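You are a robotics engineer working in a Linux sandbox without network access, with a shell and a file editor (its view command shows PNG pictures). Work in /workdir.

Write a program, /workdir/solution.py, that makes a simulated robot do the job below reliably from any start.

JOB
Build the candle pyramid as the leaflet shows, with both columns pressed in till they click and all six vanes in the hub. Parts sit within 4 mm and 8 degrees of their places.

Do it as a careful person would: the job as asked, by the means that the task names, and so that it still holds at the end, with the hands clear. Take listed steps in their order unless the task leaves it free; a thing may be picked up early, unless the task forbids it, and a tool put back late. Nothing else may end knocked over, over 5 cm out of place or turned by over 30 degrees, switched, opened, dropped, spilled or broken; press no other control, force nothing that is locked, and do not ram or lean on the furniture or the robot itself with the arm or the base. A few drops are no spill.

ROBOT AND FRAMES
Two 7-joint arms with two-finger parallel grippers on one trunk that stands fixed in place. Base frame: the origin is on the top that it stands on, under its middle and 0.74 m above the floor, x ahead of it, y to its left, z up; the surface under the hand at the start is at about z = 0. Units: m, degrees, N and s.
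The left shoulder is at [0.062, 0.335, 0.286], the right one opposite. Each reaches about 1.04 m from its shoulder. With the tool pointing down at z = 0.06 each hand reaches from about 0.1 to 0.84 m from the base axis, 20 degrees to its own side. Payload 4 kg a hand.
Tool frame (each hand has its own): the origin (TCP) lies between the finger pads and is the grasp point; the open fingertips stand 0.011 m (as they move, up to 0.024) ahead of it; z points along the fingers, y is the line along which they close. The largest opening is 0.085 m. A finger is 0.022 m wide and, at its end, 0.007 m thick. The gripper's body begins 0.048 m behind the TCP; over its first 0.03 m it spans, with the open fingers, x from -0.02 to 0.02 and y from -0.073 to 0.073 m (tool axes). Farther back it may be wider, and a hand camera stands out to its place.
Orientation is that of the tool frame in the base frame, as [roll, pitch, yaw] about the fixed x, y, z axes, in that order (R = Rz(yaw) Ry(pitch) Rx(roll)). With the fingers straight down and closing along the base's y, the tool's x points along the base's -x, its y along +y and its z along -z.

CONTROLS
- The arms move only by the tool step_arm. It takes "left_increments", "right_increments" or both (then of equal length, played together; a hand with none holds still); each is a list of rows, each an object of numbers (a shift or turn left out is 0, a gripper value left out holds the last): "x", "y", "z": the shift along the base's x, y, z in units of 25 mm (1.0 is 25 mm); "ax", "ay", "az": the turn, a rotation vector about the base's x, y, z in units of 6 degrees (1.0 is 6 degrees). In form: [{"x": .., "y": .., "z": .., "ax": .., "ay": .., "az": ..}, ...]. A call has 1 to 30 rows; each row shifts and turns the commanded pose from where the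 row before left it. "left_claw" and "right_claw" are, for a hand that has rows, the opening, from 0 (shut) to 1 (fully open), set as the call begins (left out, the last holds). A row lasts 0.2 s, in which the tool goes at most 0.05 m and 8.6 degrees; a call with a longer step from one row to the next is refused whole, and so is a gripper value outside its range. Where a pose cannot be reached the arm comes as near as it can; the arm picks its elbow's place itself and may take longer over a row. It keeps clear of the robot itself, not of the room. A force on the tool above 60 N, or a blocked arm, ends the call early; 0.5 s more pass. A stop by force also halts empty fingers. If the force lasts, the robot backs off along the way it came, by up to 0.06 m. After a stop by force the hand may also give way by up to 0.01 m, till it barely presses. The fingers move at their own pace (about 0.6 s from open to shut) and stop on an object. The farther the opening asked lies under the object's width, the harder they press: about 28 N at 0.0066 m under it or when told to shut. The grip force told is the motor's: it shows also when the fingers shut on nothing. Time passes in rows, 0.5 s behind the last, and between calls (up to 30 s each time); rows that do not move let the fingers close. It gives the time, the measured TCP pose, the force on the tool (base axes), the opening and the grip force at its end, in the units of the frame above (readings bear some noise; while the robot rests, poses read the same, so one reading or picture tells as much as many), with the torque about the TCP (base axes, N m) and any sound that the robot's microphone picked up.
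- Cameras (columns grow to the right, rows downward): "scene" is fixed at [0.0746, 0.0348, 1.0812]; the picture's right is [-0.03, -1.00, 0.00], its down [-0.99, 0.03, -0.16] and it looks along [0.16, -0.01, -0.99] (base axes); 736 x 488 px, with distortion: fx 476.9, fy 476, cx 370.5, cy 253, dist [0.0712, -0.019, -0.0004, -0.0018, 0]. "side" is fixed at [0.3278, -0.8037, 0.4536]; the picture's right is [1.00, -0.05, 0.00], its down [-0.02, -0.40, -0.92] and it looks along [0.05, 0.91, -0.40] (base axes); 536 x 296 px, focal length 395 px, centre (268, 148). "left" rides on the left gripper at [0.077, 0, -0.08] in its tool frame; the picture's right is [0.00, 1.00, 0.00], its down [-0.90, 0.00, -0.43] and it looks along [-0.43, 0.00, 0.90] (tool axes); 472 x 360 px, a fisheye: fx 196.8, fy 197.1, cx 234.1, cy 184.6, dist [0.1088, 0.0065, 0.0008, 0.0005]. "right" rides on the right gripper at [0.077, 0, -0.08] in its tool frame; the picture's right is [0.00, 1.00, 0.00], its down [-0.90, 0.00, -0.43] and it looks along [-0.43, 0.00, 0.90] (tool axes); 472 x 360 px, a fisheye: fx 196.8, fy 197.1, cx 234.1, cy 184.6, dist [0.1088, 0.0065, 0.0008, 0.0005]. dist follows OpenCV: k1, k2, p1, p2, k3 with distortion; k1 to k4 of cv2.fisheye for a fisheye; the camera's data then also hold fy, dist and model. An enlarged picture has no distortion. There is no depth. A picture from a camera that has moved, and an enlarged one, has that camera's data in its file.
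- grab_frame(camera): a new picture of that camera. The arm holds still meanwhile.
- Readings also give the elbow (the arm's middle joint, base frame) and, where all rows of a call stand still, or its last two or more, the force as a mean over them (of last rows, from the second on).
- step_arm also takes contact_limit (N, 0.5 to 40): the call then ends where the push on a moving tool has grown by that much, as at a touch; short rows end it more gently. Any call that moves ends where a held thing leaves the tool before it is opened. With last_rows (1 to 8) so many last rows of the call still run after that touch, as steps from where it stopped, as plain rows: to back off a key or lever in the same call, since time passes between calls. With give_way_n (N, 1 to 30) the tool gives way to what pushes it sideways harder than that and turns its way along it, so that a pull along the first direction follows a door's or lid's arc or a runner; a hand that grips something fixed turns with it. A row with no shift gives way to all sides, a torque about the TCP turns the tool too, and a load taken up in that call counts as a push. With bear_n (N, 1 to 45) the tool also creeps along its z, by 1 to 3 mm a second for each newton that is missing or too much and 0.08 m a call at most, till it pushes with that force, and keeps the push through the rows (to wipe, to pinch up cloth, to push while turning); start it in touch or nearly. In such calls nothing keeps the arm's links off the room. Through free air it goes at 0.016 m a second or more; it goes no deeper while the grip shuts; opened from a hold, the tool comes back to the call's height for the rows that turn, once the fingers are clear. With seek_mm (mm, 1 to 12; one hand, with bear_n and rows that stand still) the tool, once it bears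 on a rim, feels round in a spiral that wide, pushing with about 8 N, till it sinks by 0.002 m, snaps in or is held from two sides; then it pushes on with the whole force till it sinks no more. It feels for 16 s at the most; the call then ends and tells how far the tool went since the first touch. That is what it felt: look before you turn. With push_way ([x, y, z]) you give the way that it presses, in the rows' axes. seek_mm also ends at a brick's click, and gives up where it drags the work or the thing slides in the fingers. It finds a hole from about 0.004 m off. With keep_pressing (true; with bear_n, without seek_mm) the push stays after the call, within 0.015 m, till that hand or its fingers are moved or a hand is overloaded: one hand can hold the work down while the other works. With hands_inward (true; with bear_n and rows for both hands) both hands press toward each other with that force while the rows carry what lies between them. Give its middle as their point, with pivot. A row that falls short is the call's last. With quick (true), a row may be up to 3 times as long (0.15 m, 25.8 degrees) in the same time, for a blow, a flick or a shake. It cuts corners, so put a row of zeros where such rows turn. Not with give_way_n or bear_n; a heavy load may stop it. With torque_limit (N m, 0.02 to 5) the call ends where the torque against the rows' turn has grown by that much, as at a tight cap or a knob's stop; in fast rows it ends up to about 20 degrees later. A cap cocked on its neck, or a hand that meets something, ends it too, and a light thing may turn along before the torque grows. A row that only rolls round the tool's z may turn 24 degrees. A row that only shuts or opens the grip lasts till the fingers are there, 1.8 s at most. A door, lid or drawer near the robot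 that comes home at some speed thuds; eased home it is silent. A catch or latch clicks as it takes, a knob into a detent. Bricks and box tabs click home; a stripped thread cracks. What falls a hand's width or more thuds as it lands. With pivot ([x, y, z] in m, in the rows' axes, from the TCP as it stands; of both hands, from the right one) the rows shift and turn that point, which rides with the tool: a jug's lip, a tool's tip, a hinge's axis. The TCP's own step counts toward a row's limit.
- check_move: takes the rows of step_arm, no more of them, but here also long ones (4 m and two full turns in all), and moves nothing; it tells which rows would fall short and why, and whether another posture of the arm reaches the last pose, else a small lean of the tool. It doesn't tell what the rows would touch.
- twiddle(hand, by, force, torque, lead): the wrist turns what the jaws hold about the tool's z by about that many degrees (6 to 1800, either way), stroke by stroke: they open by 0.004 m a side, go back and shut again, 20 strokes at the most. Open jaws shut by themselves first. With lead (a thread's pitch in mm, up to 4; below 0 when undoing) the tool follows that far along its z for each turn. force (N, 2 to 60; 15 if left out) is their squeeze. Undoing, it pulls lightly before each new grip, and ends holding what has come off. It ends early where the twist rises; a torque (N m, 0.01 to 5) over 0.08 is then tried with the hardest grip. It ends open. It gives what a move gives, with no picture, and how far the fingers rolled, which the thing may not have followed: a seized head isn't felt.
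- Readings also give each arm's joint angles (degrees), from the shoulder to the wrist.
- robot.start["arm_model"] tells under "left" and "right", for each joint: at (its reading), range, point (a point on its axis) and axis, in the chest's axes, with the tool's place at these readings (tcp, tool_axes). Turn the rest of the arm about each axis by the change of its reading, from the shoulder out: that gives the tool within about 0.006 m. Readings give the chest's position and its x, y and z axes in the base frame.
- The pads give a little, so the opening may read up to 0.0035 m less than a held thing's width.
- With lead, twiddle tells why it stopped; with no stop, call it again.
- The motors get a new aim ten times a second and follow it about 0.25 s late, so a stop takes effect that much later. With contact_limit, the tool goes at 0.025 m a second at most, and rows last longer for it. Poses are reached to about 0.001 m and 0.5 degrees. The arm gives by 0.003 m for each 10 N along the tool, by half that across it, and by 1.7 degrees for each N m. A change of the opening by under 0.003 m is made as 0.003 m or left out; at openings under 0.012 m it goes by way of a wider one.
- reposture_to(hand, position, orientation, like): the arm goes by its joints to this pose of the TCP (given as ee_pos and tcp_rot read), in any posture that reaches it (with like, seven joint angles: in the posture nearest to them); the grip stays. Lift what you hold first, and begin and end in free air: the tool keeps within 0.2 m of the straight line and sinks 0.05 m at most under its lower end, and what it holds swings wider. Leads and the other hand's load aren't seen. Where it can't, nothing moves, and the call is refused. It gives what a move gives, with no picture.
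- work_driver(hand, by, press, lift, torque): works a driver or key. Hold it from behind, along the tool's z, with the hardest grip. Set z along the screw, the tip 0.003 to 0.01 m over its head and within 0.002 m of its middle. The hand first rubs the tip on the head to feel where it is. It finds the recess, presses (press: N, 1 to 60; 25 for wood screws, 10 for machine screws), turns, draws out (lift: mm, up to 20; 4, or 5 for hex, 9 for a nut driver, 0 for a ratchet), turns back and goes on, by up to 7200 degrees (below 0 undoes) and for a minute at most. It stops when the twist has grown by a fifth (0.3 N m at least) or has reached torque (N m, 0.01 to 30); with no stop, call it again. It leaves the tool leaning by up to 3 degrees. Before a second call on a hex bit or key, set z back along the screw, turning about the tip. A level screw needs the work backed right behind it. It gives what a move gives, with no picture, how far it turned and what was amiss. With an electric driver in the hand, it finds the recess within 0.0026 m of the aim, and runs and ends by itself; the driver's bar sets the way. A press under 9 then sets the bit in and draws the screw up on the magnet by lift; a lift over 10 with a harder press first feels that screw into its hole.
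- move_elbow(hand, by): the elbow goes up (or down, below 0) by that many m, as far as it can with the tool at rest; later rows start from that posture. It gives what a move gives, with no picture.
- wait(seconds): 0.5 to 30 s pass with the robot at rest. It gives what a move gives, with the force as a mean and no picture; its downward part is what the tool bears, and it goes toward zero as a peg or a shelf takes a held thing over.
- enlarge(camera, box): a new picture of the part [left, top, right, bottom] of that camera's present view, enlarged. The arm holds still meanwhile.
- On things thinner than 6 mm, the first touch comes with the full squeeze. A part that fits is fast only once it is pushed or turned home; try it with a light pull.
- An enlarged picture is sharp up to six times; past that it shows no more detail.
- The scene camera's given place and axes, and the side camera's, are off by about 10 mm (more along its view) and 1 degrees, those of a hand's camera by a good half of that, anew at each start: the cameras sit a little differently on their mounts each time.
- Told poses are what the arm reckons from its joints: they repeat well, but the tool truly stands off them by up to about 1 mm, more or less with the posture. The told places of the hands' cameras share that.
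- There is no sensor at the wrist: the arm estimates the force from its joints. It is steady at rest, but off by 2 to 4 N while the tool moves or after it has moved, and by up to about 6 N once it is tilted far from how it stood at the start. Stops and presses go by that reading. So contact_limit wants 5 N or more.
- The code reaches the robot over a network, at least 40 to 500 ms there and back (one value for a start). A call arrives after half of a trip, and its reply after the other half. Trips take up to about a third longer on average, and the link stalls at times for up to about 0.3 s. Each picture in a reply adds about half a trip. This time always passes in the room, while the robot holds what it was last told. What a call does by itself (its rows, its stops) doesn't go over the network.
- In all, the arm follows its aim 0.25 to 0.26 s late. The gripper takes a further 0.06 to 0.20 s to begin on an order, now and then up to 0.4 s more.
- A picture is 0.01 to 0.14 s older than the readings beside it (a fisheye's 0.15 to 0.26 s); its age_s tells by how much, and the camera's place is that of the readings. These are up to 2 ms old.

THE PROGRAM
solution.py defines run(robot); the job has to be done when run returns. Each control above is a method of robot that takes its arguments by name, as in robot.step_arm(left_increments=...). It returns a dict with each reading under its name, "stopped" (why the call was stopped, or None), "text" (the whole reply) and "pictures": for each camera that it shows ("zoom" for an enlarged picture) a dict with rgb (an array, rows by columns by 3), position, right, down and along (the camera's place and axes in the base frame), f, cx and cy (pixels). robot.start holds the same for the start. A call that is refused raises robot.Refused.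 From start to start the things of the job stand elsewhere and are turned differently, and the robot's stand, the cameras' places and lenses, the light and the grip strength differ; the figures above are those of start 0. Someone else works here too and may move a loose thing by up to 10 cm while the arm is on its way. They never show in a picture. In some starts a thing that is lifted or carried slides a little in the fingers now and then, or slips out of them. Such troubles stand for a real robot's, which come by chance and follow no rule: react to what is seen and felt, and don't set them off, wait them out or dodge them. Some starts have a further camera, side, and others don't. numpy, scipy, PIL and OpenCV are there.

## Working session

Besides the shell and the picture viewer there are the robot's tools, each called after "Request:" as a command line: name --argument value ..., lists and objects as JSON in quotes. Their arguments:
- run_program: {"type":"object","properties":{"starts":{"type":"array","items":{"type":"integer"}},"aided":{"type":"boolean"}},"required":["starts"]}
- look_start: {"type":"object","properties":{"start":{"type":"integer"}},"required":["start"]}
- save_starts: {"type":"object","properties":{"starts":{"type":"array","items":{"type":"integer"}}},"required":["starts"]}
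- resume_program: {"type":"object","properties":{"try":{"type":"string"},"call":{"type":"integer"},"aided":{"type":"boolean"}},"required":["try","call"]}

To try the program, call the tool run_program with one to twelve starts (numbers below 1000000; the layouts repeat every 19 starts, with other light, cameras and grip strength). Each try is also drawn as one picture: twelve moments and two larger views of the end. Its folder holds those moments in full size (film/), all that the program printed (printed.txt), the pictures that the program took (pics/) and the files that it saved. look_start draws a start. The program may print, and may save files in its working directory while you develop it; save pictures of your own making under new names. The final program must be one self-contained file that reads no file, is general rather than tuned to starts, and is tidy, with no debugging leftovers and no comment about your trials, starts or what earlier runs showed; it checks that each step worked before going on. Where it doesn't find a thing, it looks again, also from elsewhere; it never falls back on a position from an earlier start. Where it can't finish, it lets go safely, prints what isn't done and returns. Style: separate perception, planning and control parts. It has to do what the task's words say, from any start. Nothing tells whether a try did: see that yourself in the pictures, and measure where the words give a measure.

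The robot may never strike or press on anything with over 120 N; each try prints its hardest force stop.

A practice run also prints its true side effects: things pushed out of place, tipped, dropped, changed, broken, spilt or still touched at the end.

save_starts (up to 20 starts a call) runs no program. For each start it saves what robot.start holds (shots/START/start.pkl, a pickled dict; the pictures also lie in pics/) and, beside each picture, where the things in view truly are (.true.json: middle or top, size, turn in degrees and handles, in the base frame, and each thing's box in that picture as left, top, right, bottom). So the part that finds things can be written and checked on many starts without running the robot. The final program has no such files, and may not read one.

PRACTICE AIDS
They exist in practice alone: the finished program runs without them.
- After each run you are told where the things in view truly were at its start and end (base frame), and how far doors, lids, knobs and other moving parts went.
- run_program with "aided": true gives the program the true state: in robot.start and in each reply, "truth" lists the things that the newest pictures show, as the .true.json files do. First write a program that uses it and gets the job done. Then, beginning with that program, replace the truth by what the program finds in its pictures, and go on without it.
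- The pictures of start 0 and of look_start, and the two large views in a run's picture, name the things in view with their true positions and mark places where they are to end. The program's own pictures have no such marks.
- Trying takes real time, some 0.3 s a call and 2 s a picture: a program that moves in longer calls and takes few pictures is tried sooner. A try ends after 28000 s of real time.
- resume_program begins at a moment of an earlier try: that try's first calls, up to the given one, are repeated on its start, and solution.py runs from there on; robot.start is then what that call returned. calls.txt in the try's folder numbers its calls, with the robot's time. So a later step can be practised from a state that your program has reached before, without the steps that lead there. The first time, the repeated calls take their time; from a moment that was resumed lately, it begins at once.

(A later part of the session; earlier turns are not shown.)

```bash
cd /workdir && cat src/d_fit.py src/e_room.py
```

```text
# ======================================================================================================================
# Perception 1: fitting shapes to the edges in pictures
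# ======================================================================================================================

GLARE, SEEN = 0.8, 0.38


class Unknown:
    """A pose to be estimated. Its doubt is given as shifts in mm and turns in degrees, in its parent's axes."""

    def __init__(self, value, shift, twist):
        self.value, self.prior = value.copy(), value.copy()
        doubt = np.concatenate([np.broadcast_to(shift, 3) * MM, np.radians(np.broadcast_to(twist, 3))])
        self.weight = np.kron(np.eye(2), value[:3, :3]) / doubt[:, None]
        self.spread = np.linalg.inv(self.weight.T @ self.weight)

    def keep(self):
        """Makes what the last fit found the prior of the next one, with a little doubt added."""
        doubt = np.repeat([0.15 * MM, math.radians(0.03)], 3)
        self.prior, self.weight = self.value, np.linalg.cholesky(np.linalg.inv(self.spread + np.diag(doubt ** 2))).T


def through(chain):
    """The product of a chain of poses and unknowns."""
    out = np.eye(4)
    for link in chain:
        out = out @ (link.value if isinstance(link, Unknown) else link)
    return out


class Picture:
    """A picture without distortion; its chain takes points of the base frame into the camera's frame.

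    The chain's first link is the camera's wobble. The cover is the robot's own parts, as (shape, pose).
    """

    GRAIN = 100

    def __init__(self, data, chain, hand, cover=()):
        self.chain, self.hand, self.cover = chain, hand, list(cover)
        self.focal, self.centre = data["f"], np.array([data["cx"], data["cy"]])
        self.size = np.array(data["rgb"].shape[1::-1])
        self.smooth = cv2.GaussianBlur(data["rgb"].astype(np.int16) * self.GRAIN, (0, 0), 0.9)

    @property
    def wobble(self):
        return self.chain[0]

    @property
    def camera(self):
        return inverse(through(self.chain))

    def pixels(self, seen):
        """Where points of the camera's frame lie in the picture."""
        return self.focal * seen[..., :2] / np.maximum(seen[..., 2:], 1e-3) + self.centre

    def project(self, points):
        return self.pixels(carry(through(self.chain), points))

    def shows(self, pixels, border=3):
        return ((pixels > border) & (pixels < self.size - 1 - border)).all(-1)

    def sample(self, pixels, image=None):
        grid = pixels.astype(np.float32)
        return cv2.remap(self.smooth if image is None else image, grid[..., 0], grid[..., 1], cv2.INTER_LINEAR,
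                         borderMode=cv2.BORDER_REPLICATE) / np.float32(self.GRAIN)

    def flow(self):
        """Each pixel's edge as its doubled angle's cosine and sine, faded where it is weak, and its brightening."""
        image = cv2.GaussianBlur(self.smooth / np.float32(self.GRAIN), (0, 0), 0.9)
        gx, gy = (cv2.Sobel(image, cv2.CV_32F, *d) / 8 for d in ((1, 0), (0, 1)))
        xx, yy, xy = (gx * gx).sum(2), (gy * gy).sum(2), (gx * gy).sum(2)
        fade = 1 / (xx + yy + 6 * np.median(xx + yy) + 6)
        root = np.sqrt(fade / 3)
        flow = np.dstack([(xx - yy) * fade, 2 * xy * fade, gx.sum(2) * root, gy.sum(2) * root])
        return (flow * self.GRAIN).round().astype(np.int8)

    def covered(self):
        """A mask of what the robot's own parts hide."""
        mask = np.zeros(self.size[::-1], np.uint8)
        for shape, where in self.cover:
            for solid in shape.solids:
                seen = carry(through(self.chain) @ where, solid.corners)
                if (seen[:, 2] > 0.01).sum() > 2:
                    cv2.fillConvexPoly(mask, cv2.convexHull(self.pixels(seen[seen[:, 2] > 0.01]).astype(np.int32)), 1)
        return cv2.dilate(mask, np.ones((9, 9), np.uint8)) > 0


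class Sighting:
    """A shape in a picture. The chain places it in the base frame; blockers are (shape, pose) that may hide it."""

    def __init__(self, picture, shape, chain, blockers=()):
        self.picture, self.shape, self.chain = picture, shape, picture.chain + list(chain)
        eye, middle = picture.camera[:3, 3], carry(through(chain), shape.middle)[None]
        self.blockers = [(other, where) for other, where in [*picture.cover, *blockers] if len(
            near_rays(eye, middle, carry(where, other.middle), other.radius + shape.radius + 0.02))]
        self.offset = np.zeros(2)
        self.points = self.normals = self.targets = np.zeros((0, 3))
        self.support = 0.0

    def trace(self, spacing=4.0):
        """Chooses the edge points that the picture should show."""
        shape, picture, to_camera = self.shape, self.picture, through(self.chain)
        eye = inverse(to_camera)[:3, 3]
        index, kinds = shape.candidates(eye)
        seen = carry(to_camera, shape.points[index])
        pixels = picture.pixels(seen)
        keep = np.flatnonzero(picture.shows(pixels + self.offset) & (seen[:, 2] > 0.02))
        cells = (pixels[keep] // spacing).astype(int) @ [1, 4096] * 64 + shape.owner[index[keep]]
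        keep = keep[np.unique(cells, return_index=True)[1]]
        keep = keep[~shape.hides(eye, shape.points[index[keep]], -0.04 * MM)]
        camera = picture.camera
        for other, where in self.blockers:
            to_other = inverse(where) @ camera
            keep = keep[~other.hides(to_other[:3, 3], carry(to_other, seen[keep]), 0.7 * MM)]
        self.index, self.kinds, self.pixels = index[keep], kinds[keep], pixels[keep]
        self.points = shape.points[self.index]
        along, outward = (picture.pixels(carry(to_camera, self.points + 1e-4 * way[self.index])) - self.pixels
                          for way in (shape.tangents, shape.outward))
        normals = unit(along[:, ::-1] * [1, -1])
        self.normals = normals * np.where((normals * outward).sum(1) < 0, -1, 1)[:, None]
        self.depth = np.median(seen[keep, 2]) if len(keep) else 1.0
        return len(keep)

    def agreement(self, shifts):
        """For each shift in pixels, how well the picture's edges lie along the shape's, from 0 to 1."""
        step = max(1, len(self.points) // 160)
        pixels, (nx, ny), kinds = self.pixels[::step], self.normals[::step].T, self.kinds[::step]
        flow = self.picture.sample(pixels[None] + shifts[:, None], self.picture.flow.astype(np.int16))
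        along = np.maximum(flow[..., 0] * (nx * nx - ny * ny) + flow[..., 1] * 2 * nx * ny, 0) ** 2
        along *= (kinds != RIM) | (flow[..., 2] * nx + flow[..., 3] * ny > 0)
        weights = np.where(kinds == CREASE, 0.4, 1.0)
        return along @ weights / weights.sum()

    def slide(self, reach):
        """Finds the shift in the picture, of up to reach in metres, at which the edges agree best."""
        self.offset = np.zeros(2)
        if self.trace() < 12:
            return 0.0
        radius = min(reach * self.picture.focal / self.depth, 150)
        steps = np.arange(-(radius // 2.5), radius // 2.5 + 1) * 2.5
        shifts = np.stack(np.meshgrid(steps, steps), -1).reshape(-1, 2)
        shifts = shifts[norm(shifts) <= radius + 1]
        scores = self.agreement(shifts) * (1 - 0.15 * (norm(shifts) / max(radius, 1)) ** 2)
        self.offset = shifts[scores.argmax()]
        return scores.max()

    def match(self, reach):
        """Looks along each edge point's normal, reach pixels either way, for the picture's edge."""
        if self.trace() < 12:
            self.points, self.support = self.points[:0], 0.0
            return
        steps = np.arange(-reach - 1, reach + 1.01, 0.5)
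        starts, tangents = self.pixels + self.offset, self.normals[:, ::-1] * [1, -1]
        lines = starts[:, None] + steps[None, :, None] * self.normals[:, None]
        colours = sum(self.picture.sample(lines + k * tangents[:, None]) for k in (-1.5, 0, 1.5)) / 3
        change = colours[:, 2:] - colours[:, :-2]
        strength = norm(change) * ((self.kinds != RIM)[:, None] | (change.sum(2) > 0))
        peaks = (strength[:, 1:-1] >= strength[:, :-2]) & (strength[:, 1:-1] > strength[:, 2:])
        merit = peaks * np.sqrt(strength[:, 1:-1]) * np.exp(-0.5 * (steps[2:-2] / (0.7 * reach)) ** 2)
        best, rows = merit.argmax(1) + 1, np.arange(len(starts))
        before, top, after = (strength[rows, best + k] for k in (-1, 0, 1))
        found = steps[best + 1] + 0.25 * (after - before) / np.maximum(2 * top - before - after, 1e-6)
        self.weights = (merit.max(1) > 0) * top ** 4 / (top ** 4 + 7.0 ** 4) * np.where(self.kinds == CREASE, 0.5, 1)
        self.targets = starts + np.clip(found, -reach, reach)[:, None] * self.normals
        self.offset = np.zeros(2)

    def errors(self):
        """How far each edge point is off its match, in pixels, and the derivatives by each unknown of the chain."""
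        seen = carry(through(self.chain), self.points)
        errors = ((self.picture.pixels(seen) - self.targets) * self.normals).sum(1)
        flat = (self.normals * seen[:, :2]).sum(1) / seen[:, 2]
        slope = np.column_stack([self.normals, -flat]) * self.picture.focal / seen[:, 2:]
        derivatives = []
        for k, link in enumerate(self.chain):
            if isinstance(link, Unknown):
                local = slope @ through(self.chain[:k + 1])[:3, :3]
                arms = carry(through(self.chain[k + 1:]), self.points)
                derivatives.append((link, np.hstack([local, np.cross(arms, local)])))
        return errors, derivatives


def fit(sightings, unknowns, reach=0.0, rounds=(7, 5, 3.5, 2.5, 2.5)):
    """Moves the unknowns till the shapes lie on the pictures' edges, from up to reach off; gives the mean support.

    Glare may swell or shrink a whole outline by about GLARE pixels, which says nothing about how far off it is.
    """
    columns = {id(unknown): slice(6 * k, 6 * k + 6) for k, unknown in enumerate(unknowns)}
    if reach:
        for sighting in sightings:
            sighting.slide(reach)
    for pixels in rounds:
        for sighting in sightings:
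            sighting.match(pixels)
        for scale in (None, 0.4 * pixels, 0.3 * pixels, 0.3 * pixels):
            normal, pull = np.zeros((6 * len(unknowns),) * 2), np.zeros(6 * len(unknowns))
            for unknown in unknowns:
                at, information = columns[id(unknown)], unknown.weight.T @ unknown.weight
                normal[at, at] += information
                pull[at] += information @ difference(unknown.prior, unknown.value)
            for sighting in (s for s in sightings if len(s.points)):
                errors, derivatives = sighting.errors()
                if scale is None and pixels != rounds[0]:
                    scale = 0.4 * pixels
                weights = sighting.weights / (1 + (errors / (scale or 1e3)) ** 2) ** 2
                weights = weights * 50 / (len(errors) + 50) / (0.22 * pixels) ** 2
                jacobian = np.zeros((len(errors), len(pull)))
                for unknown, derivative in derivatives:
                    if id(unknown) in columns:
                        jacobian[:, columns[id(unknown)]] += derivative
                outline = weights * (sighting.kinds == OUTLINE)
                swell, firmness = jacobian.T @ outline, outline.sum() + 1 / GLARE ** 2
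                normal += jacobian.T @ (weights[:, None] * jacobian) - np.outer(swell, swell) / firmness
                pull += jacobian.T @ (weights * errors) - swell * (outline @ errors) / firmness
            spread = np.linalg.inv(normal)
            step = -spread @ pull
            for unknown in unknowns:
                at = columns[id(unknown)]
                unknown.value, unknown.spread = nudged(unknown.value, step[at]), spread[at, at]
    for sighting in (s for s in sightings if len(s.points)):
        close = np.abs(sighting.errors()[0]) < 1.2
        worth = np.where(sighting.kinds == CREASE, 0.5, 1)
        sighting.support = float(sighting.weights @ close / worth.sum())
    return support_of(sightings)


def support_of(sightings):
    """The share of the edges in view on which the pictures had an edge at the last fit."""
    counts = np.array([len(s.points) for s in sightings])
    return float(counts @ [s.support for s in sightings] / max(counts.sum(), 1))


# ======================================================================================================================
# Perception 2: the room and what is known to stand in it
# ======================================================================================================================

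def walls_round(points):
    """The back wall and the left wall as (normal, offset), from points of the mat: they stand where it ends."""
    flat = points - points.mean(0)
    yaw = min(np.arange(-20, 20.1, 0.25), key=lambda a: np.ptp(flat @ turn(Z, a)[:, 0]) + (flat @ turn(Z, a)[:, 1]).max())
    return [(normal, (points @ normal).max()) for normal in turn(Z, yaw).T[:2]]


def find_walls(data):
    """The walls, from the green of the mat in a picture of the scene camera; None if there is too little of it."""
    rgb = cv2.GaussianBlur(data["rgb"], (0, 0), 1.2).astype(float) + 4
    green = (rgb[..., 1] > 1.08 * rgb[..., 0]) & (rgb[..., 1] > 1.03 * rgb[..., 2])
    green = ndimage.binary_opening(green, iterations=3)
    labels, _ = ndimage.label(green)
    pixels = np.argwhere(green & (np.bincount(labels.ravel())[labels] > 600))[::3, ::-1].astype(float)
    if len(pixels) < 2000:
        return None
    matrix = np.array([[data["f"], 0, data["cx"]], [0, data.get("fy", data["f"]), data["cy"]], [0, 0, 1]])
    flat = cv2.undistortPoints(pixels[:, None], matrix, np.array(data.get("dist", np.zeros(5)), float))[:, 0]
    rays = np.column_stack([flat, np.ones(len(flat))]) @ np.array([data["right"], data["down"], data["along"]])
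    return walls_round(data["position"] - rays * data["position"][2] / rays[:, 2:])


LOST, LOOSE, HELD, FITTED = "lost", "loose", "held", "fitted"


@dataclass(eq=False)
class Thing:
    """Something of the kit, where it was last seen. A fitted part moves with its carrier.

    Misses count the close looks that didn't bear it out, unreached the tries that didn't get it into the fingers.
    """

    kind: str
    pose: np.ndarray = None
    score: float = 0.0
    state: str = LOST
    seat: "Seat" = None
    misses: int = 0
    unreached: int = 0

    @property
    def carrier(self):
        return self.seat and self.seat.carrier

    @property
    def lineage(self):
        """The thing and all that carries it, from the bottom up."""
        return [*self.carrier.lineage, self] if self.seat else [self]

    @property
    def shape(self):
        return SHAPES[self.kind]

    @property
    def middle(self):
        return carry(self.pose, self.shape.middle)

    @property
    def corners(self):
        return carry(self.pose, self.shape.corners)


class Room:
    """The walls, the camera's mast, the things of the kit, and the clutter that is none of these."""

    WALL_MARGIN, CLUTTER_RADIUS = 0.01, 0.002

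    def __init__(self, walls):
        self.walls, self.kit = walls, [Thing(kind) for kind, count in KIT.items() for _ in range(count)]
        x, y = (grid.ravel() for grid in np.meshgrid(np.arange(0, 0.75, 0.015), np.arange(0, 1.5, 0.015)))
        self.clutter = self.spot(x, y, np.clip(0.37 - x, 0.195, 0.28))

    def spot(self, from_back, from_left, height=0.0):
        """The place at some distances from the two walls."""
        (back, to_back), (left, to_left) = self.walls
        return sum(np.multiply.outer(length, way) for length, way in
                   ((to_back - from_back, back), (to_left - from_left, left), (height, Z)))

    @property
    def things(self):
        """All that is known to stand somewhere."""
        return [thing for thing in self.kit if thing.lineage[0].state == LOOSE]

    @property
    def lost(self):
        return [thing for thing in self.kit if thing.state == LOST]

    def all(self, *kinds):
        return [thing for thing in self.kit if thing.kind in kinds]

    def move(self, thing, where):
        for rider in self.kit:
            if rider.carrier is thing:
                self.move(rider, where @ inverse(thing.pose) @ rider.pose)
        thing.pose = where

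    def enter(self, found):
        """Takes a thing that was found for the nearest lost one of its kind."""
        lost = [thing for thing in self.lost if thing.kind == found.kind]
        thing = min(lost, key=lambda t: math.inf if t.pose is None else norm(t.middle - found.middle))
        if thing.kind == "base" and thing.pose is not None and thing.pose[:3, 0] @ found.pose[:3, 0] < 0:
            found.pose = found.pose @ spin(180)
        self.move(thing, found.pose)
        thing.state, thing.score = LOOSE, found.score
        return thing

    def lose(self, thing):
        """Takes a thing for lost, and frees its seat and those on it."""
        if thing.seat:
            for rider in [rider for rider in self.kit if rider.carrier is thing]:
                self.lose(rider)
            thing.seat.part = None
        thing.state, thing.seat = LOST, None

    def sweep(self, thing):
        """Forgets the clutter that a thing had been taken for."""
        near = cKDTree(carry(thing.pose, thing.shape.skin)[:, :2]).query(self.clutter[:, :2], distance_upper_bound=0.012)[0]
        self.clutter = self.clutter[np.isinf(near) | (self.clutter[:, 2] > thing.corners[:, 2].max() + 0.03)]

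    def blockers(self, *but):
        return [(thing.shape, thing.pose) for thing in self.things if thing not in but]

    def clouds(self, *but):
        return [(MAST.skin, 0.006), (self.clutter, self.CLUTTER_RADIUS),
                *((carry(thing.pose, thing.shape.skin), 0.0) for thing in self.things if thing not in but)]

    def limits(self):
        return [(normal, offset - self.WALL_MARGIN) for normal, offset in self.walls]
```

```bash
cd /workdir && cat src/f_find.py
```

```text
# ======================================================================================================================
# Perception 3: finding the parts by their colours, and checking them by their edges
# ======================================================================================================================

COLOURS = ("mat", "wood", "brown", "red", "green", "white")


def ramp(value, low, high):
    return np.clip((value - low) / (high - low), 0, 1)


def mat_colour(pictures):
    """The mat's colour as one camera shows it."""
    rgb = np.vstack([picture.smooth[::4, ::4].reshape(-1, 3) for picture in pictures]) / Picture.GRAIN
    green = (rgb[:, 1] > 1.03 * rgb[:, 0]) & (rgb[:, 1] > 1.06 * rgb[:, 2]) & (rgb[:, 1] > 50)
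    return np.median(rgb[green], 0) if green.any() else np.array([128.0, 150.0, 123.0])


def colour_shares(rgb, mat):
    """How much some colours look like each of COLOURS, from 0 to 1."""
    clipped = ramp(rgb.max(-1), 236, 250)
    red, green, blue = np.moveaxis(rgb * (np.array([0.85, 1, 0.82]) / mat).astype(np.float32), -1, 0)
    top = np.maximum(np.maximum(red, green), blue) + 0.03
    warm, yellow = (red - green) / top, (green - blue) / top
    scarlet = ramp(warm, 0.14, 0.26) * ramp(yellow - 0.3 * warm, 0.06, 0.0)
    timber = ramp(warm, -0.03, 0.04) * ramp(warm + yellow, 0.12, 0.24) * (1 - scarlet)
    pale = ramp(yellow - warm + 0.3 * (top - 1.2), -0.04, 0.08)
    fir = ramp(warm, -0.22, -0.32)
    return np.stack([ramp(warm, -0.03, -0.08) * (1 - fir) * ramp(yellow, 0.02, 0.08) * (1 - clipped),
                     np.maximum(timber * pale, clipped * (1 - scarlet) * ramp(warm, 0.2, 0.12)),
                     timber * (1 - pale), scarlet, fir,
                     np.maximum(ramp(warm, -0.09, -0.04), clipped) * ramp(yellow + np.maximum(warm, 0), 0.26, 0.16)
                     * ramp(top, 0.25, 0.45)], -1)


class Volume:
    """The colours that some pictures show, on average, through each cell of a box over the mat."""

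    CELL, LEVEL = 2.5 * MM, 5 * MM

    def __init__(self, pictures, mats, low, high, top=0.155):
        self.low, self.count = np.array(low[:2]), np.ceil((np.array(high[:2]) - low[:2]) / self.CELL).astype(int)
        self.heights = np.arange(0, top, self.LEVEL)
        images = []
        for picture in pictures:
            shares = colour_shares(picture.smooth / np.float32(Picture.GRAIN), mats[picture.hand])
            clear = ~picture.covered()[..., None]
            images.append((np.dstack([shares, clear]) * clear * 255).astype(np.uint8))
        self.colours = np.zeros((len(self.heights), *self.count, len(COLOURS)), np.uint8)
        self.free, self.seen = (np.zeros(self.colours.shape[:3], bool) for _ in range(2))
        for level, height in enumerate(self.heights):
            total = np.zeros((*self.count, len(COLOURS) + 1), np.uint16)
            for picture, image in zip(pictures, images):
                flat = self._flatten(picture, image, height)
                total += flat
                self.free[level] |= flat[..., 0] > 200
            self.seen[level] = total[..., -1] > 200
            self.colours[level] = total[..., :-1] * np.float32(255) / np.maximum(total[..., -1:], 300)

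    def _flatten(self, picture, image, height):
        """An image of a picture, laid on the cells of one level."""
        cells = np.array([[0, self.CELL, self.low[0]], [self.CELL, 0, self.low[1]], [0, 0, height], [0, 0, 1]])
        lens = np.array([[picture.focal, 0, picture.centre[0]], [0, picture.focal, picture.centre[1]], [0, 0, 1]])
        return cv2.warpPerspective(image, lens @ through(picture.chain)[:3] @ cells, self.count[::-1].tolist(),
                                   flags=cv2.INTER_LINEAR | cv2.WARP_INVERSE_MAP)

    def places(self, cells, height=0.0):
        return np.column_stack([self.low + cells * self.CELL, np.broadcast_to(height, len(cells))])

    def mat(self):
        """Points of the bare mat."""
        return self.places(np.argwhere(ndimage.binary_opening(self.colours[0, ..., 0] > 150, iterations=2)))

    def share(self, cells, points, colours):
        """For each cell, how much some points round it show their colours."""
        steps = np.round(points / [self.CELL, self.CELL, self.LEVEL]).astype(int)
        x, y = (np.clip(cells[:, k, None] + steps[:, k], 0, self.count[k] - 1) for k in (0, 1))
        return self.colours[np.clip(steps[:, 2], 0, len(self.heights) - 1), x, y, colours] / np.float32(255)

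    def propose(self, kind, most):
        """The poses in which the colours best match a kind of part, as (match, pose)."""
        found = []
        for roll, pitch in RESTS[kind]:
            period = 360 if pitch % 180 else OUTLINE_PERIODS.get(kind, 1)
            for level in (0.0,) if kind in ("base", "holder", "rack") else (0.0, 0.009, 0.018):
                found += self._match(SHAPES[kind], resting(kind, roll, pitch, level), period, most, 1 - 3 * level)
        return sorted(found, key=lambda entry: -entry[0])

    def _match(self, shape, rest, period, most, worth):
        inner, outer, colours, weights = template(shape, rest)
        key = np.flatnonzero(colours == np.bincount(colours).argmax())
        anchor = key[(norm(inner[key, :2]) - 0.01 * inner[key, 2]).argmin()]
        level = min(round(inner[anchor, 2] / self.LEVEL), len(self.heights) - 1)
        stride = 1 if shape.radius < 0.03 else 2 if shape.radius < 0.11 else 3
        marks = np.argwhere(self.colours[level, ::stride, ::stride, colours[anchor]] > 90) * stride
        best, yaws = np.zeros(self.count, np.float32), np.zeros(self.count, np.float32)
        for yaw in np.arange(0, period, 15 if shape.radius < 0.03 else 7.5):
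            inside, outside = inner @ turn(Z, yaw).T, outer @ turn(Z, yaw).T
            cells = np.clip(marks - np.round(inside[anchor, :2] / self.CELL).astype(int), 0, self.count - 1)
            cells = cells[self.share(cells, inside[::6], colours[::6]).mean(1) > 0.25]
            score = (self.share(cells, inside, colours) - 0.9 * self.share(cells, outside, colours)) @ weights
            better = score > best[tuple(cells.T)]
            best[tuple(cells[better].T)], yaws[tuple(cells[better].T)] = score[better], yaw
        peaks = np.argwhere((best > 0.2) & (best == ndimage.maximum_filter(best, 9)))
        peaks = peaks[np.argsort(-best[tuple(peaks.T)])[:most]]
        return [(worth * best[tuple(cell)], pose(place, turn(Z, yaws[tuple(cell)])) @ rest)
                for cell, place in zip(peaks, self.places(peaks))]

    def clutter(self, known, walls):
        """Points on all that stands on the mat and is none of the known (shape, pose). Leaflets lean on the back wall."""
        places = self.places(np.argwhere(np.ones(self.count))).reshape(*self.count, 3)
        from_back, from_left = (offset - places @ normal for normal, offset in walls)
        taken = np.zeros(self.count, np.uint8)
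        for shape, where in known:
            for solid in shape.solids:
                cells = (carry(where, solid.corners)[:, :2] - self.low) / self.CELL
                cv2.fillConvexPoly(taken, cv2.convexHull(cells[:, ::-1].round().astype(np.int32)), 1)
        ground = ~self.free[0] & self.seen[0] & (ndimage.distance_transform_edt(1 - taken) * self.CELL > 0.008)
        ground = ndimage.binary_opening(ground, np.ones((3, 3)))
        sheet = ndimage.uniform_filter(self.colours[0, ..., COLOURS.index("white")] / 255 * ground, 25) > 0.3
        sheet = np.maximum.accumulate(sheet & (from_back < 0.24), 0)
        ground |= ndimage.binary_erosion(sheet, iterations=8)
        paper = ndimage.binary_dilation(sheet, iterations=8) & ground
        tallest = np.where(paper, np.minimum(2.1 * self.CELL * np.cumsum(paper, 0) + 0.012, 0.28), 0.13)
        carved = np.where(self.free.any(0), self.free.argmax(0) * self.LEVEL, 1.0)
        heights = ndimage.grey_opening(np.minimum(tallest, np.where(sheet, 1.0, carved)) * ground, 3)
        heights = ndimage.maximum_filter(heights, 2)[::2, ::2]
        full = heights[..., None] > np.arange(0, 0.29, self.LEVEL)
        inside = (np.minimum(from_back, from_left) > 0.012)[::2, ::2, None]
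        cells = np.argwhere(full & ~ndimage.binary_erosion(full, border_value=1) & inside)
        return self.places(2 * cells[:, :2] - 0.5, (cells[:, 2] + 1) * self.LEVEL)


def template(shape, rest):
    """Points just inside and just outside a part's outline from above, with their colours and weights."""
    eye = carry(inverse(rest), 0.6 * Z)
    index, kinds = shape.candidates(eye)
    index = index[kinds == OUTLINE]
    index = index[::max(1, len(index) // 300)]
    index = index[~shape.hides(eye, shape.points[index], -0.04 * MM)]
    points, outward = carry(rest, shape.points[index]), unit(shape.outward[index] @ rest[:3, :3].T * [1, 1, 0])
    depth = np.clip(0.07 * shape.radius, 2.5 * MM, 6 * MM)
    inner, outer, owners = points - depth * outward, points + 1.5 * depth * outward, shape.owner[index]
    keep = np.flatnonzero(~shape.hides(eye, carry(inverse(rest), outer * [1, 1, 0]), 0.5 * MM))
    keep = keep[::max(1, len(keep) // 36)]
    middles = carry(rest, [solid.middle for solid in shape.solids])
    inner, outer = np.vstack([inner[keep], middles]), np.vstack([outer[keep], outer[keep[np.arange(len(middles)) % len(keep)]]])
    names = [shape.solids[k].colour for k in [*owners[keep], *range(len(middles))]]
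    usable = np.array([name in COLOURS for name in names]) & (inner[:, 2] < 0.15)
    colours = np.array([COLOURS.index(name) for name in itertools.compress(names, usable)])
    weights = 1 / np.sqrt(np.bincount(colours)[colours])
    return inner[usable], outer[usable], colours, weights / weights.sum()


def colour_support(sightings, mats):
    """How much the pictures show a shape's own colours just inside its outline."""
    shares = []
    for sighting in (s for s in sightings if len(s.points)):
        picture, shape = sighting.picture, sighting.shape
        names = [shape.solids[k].colour for k in shape.owner[sighting.index]]
        use = (sighting.kinds == OUTLINE) & np.isin(names, COLOURS)
        if use.any():
            inside = sighting.pixels[use] - sighting.normals[use] * max(2.0, 1.3 * MM * picture.focal / sighting.depth)
            looks = colour_shares(picture.sample(inside[None])[0], mats[picture.hand])
            looks[:, 1:3] = np.maximum(looks[:, 1:3], 0.7 * looks[:, 2:0:-1])
            shares.append(looks[np.arange(use.sum()), [COLOURS.index(n) for n in itertools.compress(names, use)]])
    return float(np.concatenate(shares).mean()) if shares else 0.0


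def best_spin(kind, guess, pictures, blockers):
    """A round part's pose, turned about its axis to where the pictures show its holes."""
    def agreement(angle):
        sightings = [Sighting(picture, SHAPES[kind], [guess @ spin(angle)], blockers) for picture in pictures]
        return sum(s.agreement(np.zeros((1, 2)))[0] * len(s.points) for s in sightings if s.trace() >= 12)
    return guess @ spin(max(np.arange(0, HOLE_PERIODS[kind], 4.0 if kind == "base" else 6.0), key=agreement))


def best_shift(sightings, middle, reach):
    """The shift of a thing, of up to reach along each axis, at which all pictures agree best with its edges."""
    steps = [np.arange(-(length // 0.002), length // 0.002 + 1) * 0.002 for length in reach]
    shifts = np.stack(np.meshgrid(*steps), -1).reshape(-1, 3)
    scores = sum(s.agreement(s.picture.project(middle + shifts) - s.picture.project(middle)) * len(s.points)
                 for s in sightings)
    return shifts[scores.argmax()]


def floats(shape, where, others):
    """Whether a thing touches neither the mat nor any of some other (shape, pose)."""
    points = carry(where, shape.skin[::max(1, len(shape.skin) // 200)])
    return carry(where, shape.corners)[:, 2].min() > 3 * MM and not any(
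        other.holds(carry(inverse(at), points), 3 * MM).any() for other, at in others
        if norm(carry(at, other.middle) - points[0]) < other.radius + 2 * shape.radius)


def examine(kind, guess, pictures, mats, blockers=(), reach=(7, 7, 9), twist=(8, 8, 10), spun=False):
    """Fits a part to pictures from afar, from a guess that is off by up to reach in mm and by about the twist.

    Its score tells how well edges and colours bear it out.
    """
    shape, middle = SHAPES[kind], carry(guess, SHAPES[kind].middle)
    sightings = [Sighting(picture, shape, [guess], blockers) for picture in pictures
                 if picture.shows(picture.project(middle), -shape.radius * picture.focal)]
    sightings = sorted((s for s in sightings if s.trace() >= 12), key=lambda s: -len(s.points))[:6]
    if not sightings:
        return Thing(kind, guess)
    guess, pictures = shifted(guess, best_shift(sightings, middle, np.array(reach) * MM)), [s.picture for s in sightings]
    place = Unknown(guess @ pose(shape.middle), np.array(reach) / 2, twist)
    sightings = [Sighting(picture, shape, [place, pose(-shape.middle)], blockers) for picture in pictures]
    support = fit(sightings, [place], rounds=(6, 4.5, 3.5, 2.5))
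    found = place.value @ pose(-shape.middle)
    if kind in HOLE_PERIODS and not spun and support > 0.25:
        return examine(kind, best_spin(kind, found, pictures[:3], blockers), pictures, mats, blockers, reach, twist, True)
    return Thing(kind, found, support * min(1.0, 0.2 + colour_support(sightings, mats)) * (1 - 0.2 * floats(shape, found, blockers)))


def levelled(thing):
    """The pose of a thing stood upright on the mat, if it nearly is so; else None."""
    lift = thing.middle[2] - thing.shape.middle[2]
    if thing.kind != "vane" and lean(thing.pose) < (25 if thing.kind == "knob" else 9) and lift < 2.5 * MM:
        rot = turn_onto(thing.pose[:3, 2], Z) @ thing.pose[:3, :3]
        return pose((thing.middle - rot @ thing.shape.middle) * [1, 1, 0], rot)
    return None


def polish(thing, pictures, mats, blockers):
    """Tries a vane the other way up and turned guesses for what fits poorly; what nearly stands on the mat is stood up."""
    chance = np.random.default_rng(0)
    if thing.kind == "vane":
        flipped = examine("vane", thing.pose @ pose(0.0096 * Z, turn(X, 180)), pictures, mats, blockers)
        thing = max(thing, flipped, key=lambda t: t.score + 0.03 * t.pose[2, 2])
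    for _ in range(10):
        if thing.score < 0.68:
            about = thing.pose @ pose(thing.shape.middle)
            step = np.concatenate([np.zeros(3), chance.normal(0, min(0.25, 0.007 / thing.shape.radius), 3)])
            guess = nudged(about, step) @ pose(-thing.shape.middle)
            thing = max(thing, examine(thing.kind, guess, pictures, mats, blockers), key=lambda t: t.score)
    guess = levelled(thing)
    if guess is not None and not any(shape.holds(carry(inverse(at), guess[None, :3, 3]), MM) for shape, at in blockers):
        standing = examine(thing.kind, guess, pictures, mats, blockers, (4, 4, 0.2), (0.1, 0.1, 5))
        if standing.score > 0.6 * thing.score:
            return replace(standing, score=max(standing.score, thing.score))
    lowest = thing.corners[:, 2].min()
    return replace(thing, pose=shifted(thing.pose, -lowest * Z)) if abs(lowest) < 2.5 * MM else thing


def overlap(one, other):
    """Whether two things can't both be where they are."""
    if norm(one.middle - other.middle) > one.shape.radius + other.shape.radius:
        return False
    for a, b in ((one, other), (other, one)):
        points = carry(inverse(b.pose) @ a.pose, a.shape.skin[::max(1, len(a.shape.skin) // 200)])
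        if b.shape.holds(points, 1.5 * MM).mean() > 0.33:
            return True
    return False


def best_of(things, wanted, known):
    """The best things, up to so many of each wanted kind, that stand neither in each other nor in the known ones."""
    kept = []
    for thing in sorted(things, key=lambda t: -t.score):
        if (sum(k.kind == thing.kind for k in kept) < wanted[thing.kind] and thing.corners[:, 2].min() > -4 * MM
                and not any(overlap(thing, k) for k in known + kept)):
            kept.append(thing)
    return kept


def find_parts(volume, pictures, mats, wanted, known, lost):
    """Up to so many things of each wanted kind that the pictures show besides the known ones, some perhaps where lost."""
    blockers = [(thing.shape, thing.pose) for thing in known]
    found = [examine(thing.kind, thing.pose, pictures, mats, blockers) for thing in lost if thing.pose is not None]
    for kind, count in wanted.items():
        tried, others = [], known + [thing for thing in found if thing.score > 0.6]
        blockers = [(thing.shape, thing.pose) for thing in others]
        proposals = volume.propose(kind, count + 4)
        for match, guess in proposals:
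            hunch = Thing(kind, guess)
            rivals = [(m, t) for m, t in tried if norm(t.middle - hunch.middle) < 0.02]
            sure = [t for _, t in tried if t.score > 0.7]
            if (len(rivals) >= 4 or any(match < 0.65 * m for m, _ in rivals) or len(tried) > 5 * count + 10
                    or (len(sure) >= 2 * count and match < 0.5 * proposals[0][0])
                    or any(overlap(hunch, other) for other in others)):
                continue
            tried.append((match, examine(kind, guess, pictures, mats, blockers)))
        found += [thing for _, thing in tried if thing.score > 0.25]
    found = best_of(found, wanted, known)
    found = [polish(thing, pictures, mats, [(t.shape, t.pose) for t in known + found if t is not thing]) for thing in found]
    return best_of([thing for thing in found if thing.score > 0.45], wanted, known)


def best_turn(carrier, riders, pictures, blockers):
    """The angle by which a carrier has turned about its axis, going by the edges of itself and its riders."""
    def agreement(angle):
        move = carrier.pose @ spin(angle) @ inverse(carrier.pose)
        sightings = [Sighting(picture, thing.shape, [move @ thing.pose], blockers)
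                     for picture in pictures for thing in (carrier, *riders)]
        return sum(s.agreement(np.zeros((1, 2)))[0] * len(s.points) for s in sightings if s.trace() >= 12)
    rough = max(np.arange(-180.0, 180.0, 6.0), key=lambda angle: agreement(angle) * (1 - 0.0002 * abs(angle)))
    return max(rough + np.arange(-3.0, 3.1, 1.5), key=agreement)


class Places:
    """Unknown poses for some things of the pyramid and for all that carries them, each on its carrier.

    Each is as doubtful as its play makes it, in mm and in degrees.
    """

    PLAY = {"base": ((1.5, 1.5, 0.5), (0.1, 0.1, 1)), "column": (0.3, (0.4, 0.4, 0.1)),
            "turntable": (0.4, (1.5, 1.5, 8)), "hub": (0.5, (1.5, 1.5, 8))}

    def __init__(self, things):
        self.unknowns = {}
        for thing in self.under(things):
            back = inverse(thing.carrier.pose) if thing.seat else np.eye(4)
            place = Unknown(back @ (thing.seat.nearest(thing.pose) if thing.seat else thing.pose), *self.PLAY[thing.kind])
            place.value, self.unknowns[thing] = back @ thing.pose, place

    @staticmethod
    def under(things):
        return list(dict.fromkeys(link for thing in things for link in thing.lineage))

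    def chain(self, thing):
        return [self.unknowns[link] for link in thing.lineage]

    def fit(self, room, guides, pictures, reach, also=(), unknowns=(), part=None):
        """Fits some guides and what carries them to pictures, along with the sightings of a part and its unknowns.

        What is seen well is moved in the room. Gives the support of the guides, and that of all the things.
        """
        things, hidden_by = self.under(guides), [(part.shape, part.pose)] if part else []
        sightings = {thing: [Sighting(picture, thing.shape, self.chain(thing), room.blockers(thing, part) + hidden_by)
                             for picture in pictures] for thing in things}
        before, everything = {thing: self.unknowns[thing].value for thing in things}, sum(sightings.values(), [])
        fit([*also, *everything], [*unknowns, *map(self.unknowns.get, things), *(p.wobble for p in pictures)], reach)
        for thing in things:
            if support_of(everything) > SEEN:
                self.unknowns[thing].keep()
                room.move(thing, through(self.chain(thing)))
            else:
                self.unknowns[thing].value = before[thing]
        return support_of([s for guide in guides for s in sightings[guide]]), support_of(everything)


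def calibrate(pictures, things):
    """Fits each hand's camera mount and each arm's offset to pictures of big things; mends the pictures' chains."""
    lenses = {hand: Unknown(inverse(MOUNT), 6, 0.7) for hand in HANDS}
    offsets = {hand: Unknown(np.eye(4), 0.7, 0.001) for hand in HANDS}
    places = [Unknown(thing.pose, (6, 6, 0.2), (0.03, 0.03, 4)) for thing in things]
    for picture in pictures:
        picture.chain = [picture.wobble, lenses[picture.hand], picture.chain[2], offsets[picture.hand]]
    sightings = [Sighting(picture, thing.shape, [place]) for picture in pictures for thing, place in zip(things, places)]
    sightings = [s for s in sightings if s.trace() > 60]
    unknowns = [*lenses.values(), *offsets.values(), *places, *{s.picture.wobble: 0 for s in sightings}]
    fit(sightings, unknowns, 0.016, (7, 5, 4))
    support = fit(sightings, unknowns)
    for thing, place in zip(things, places):
        thing.pose = place.value
    return lenses, {hand: -offset.value[:3, 3] for hand, offset in offsets.items()}, support
```

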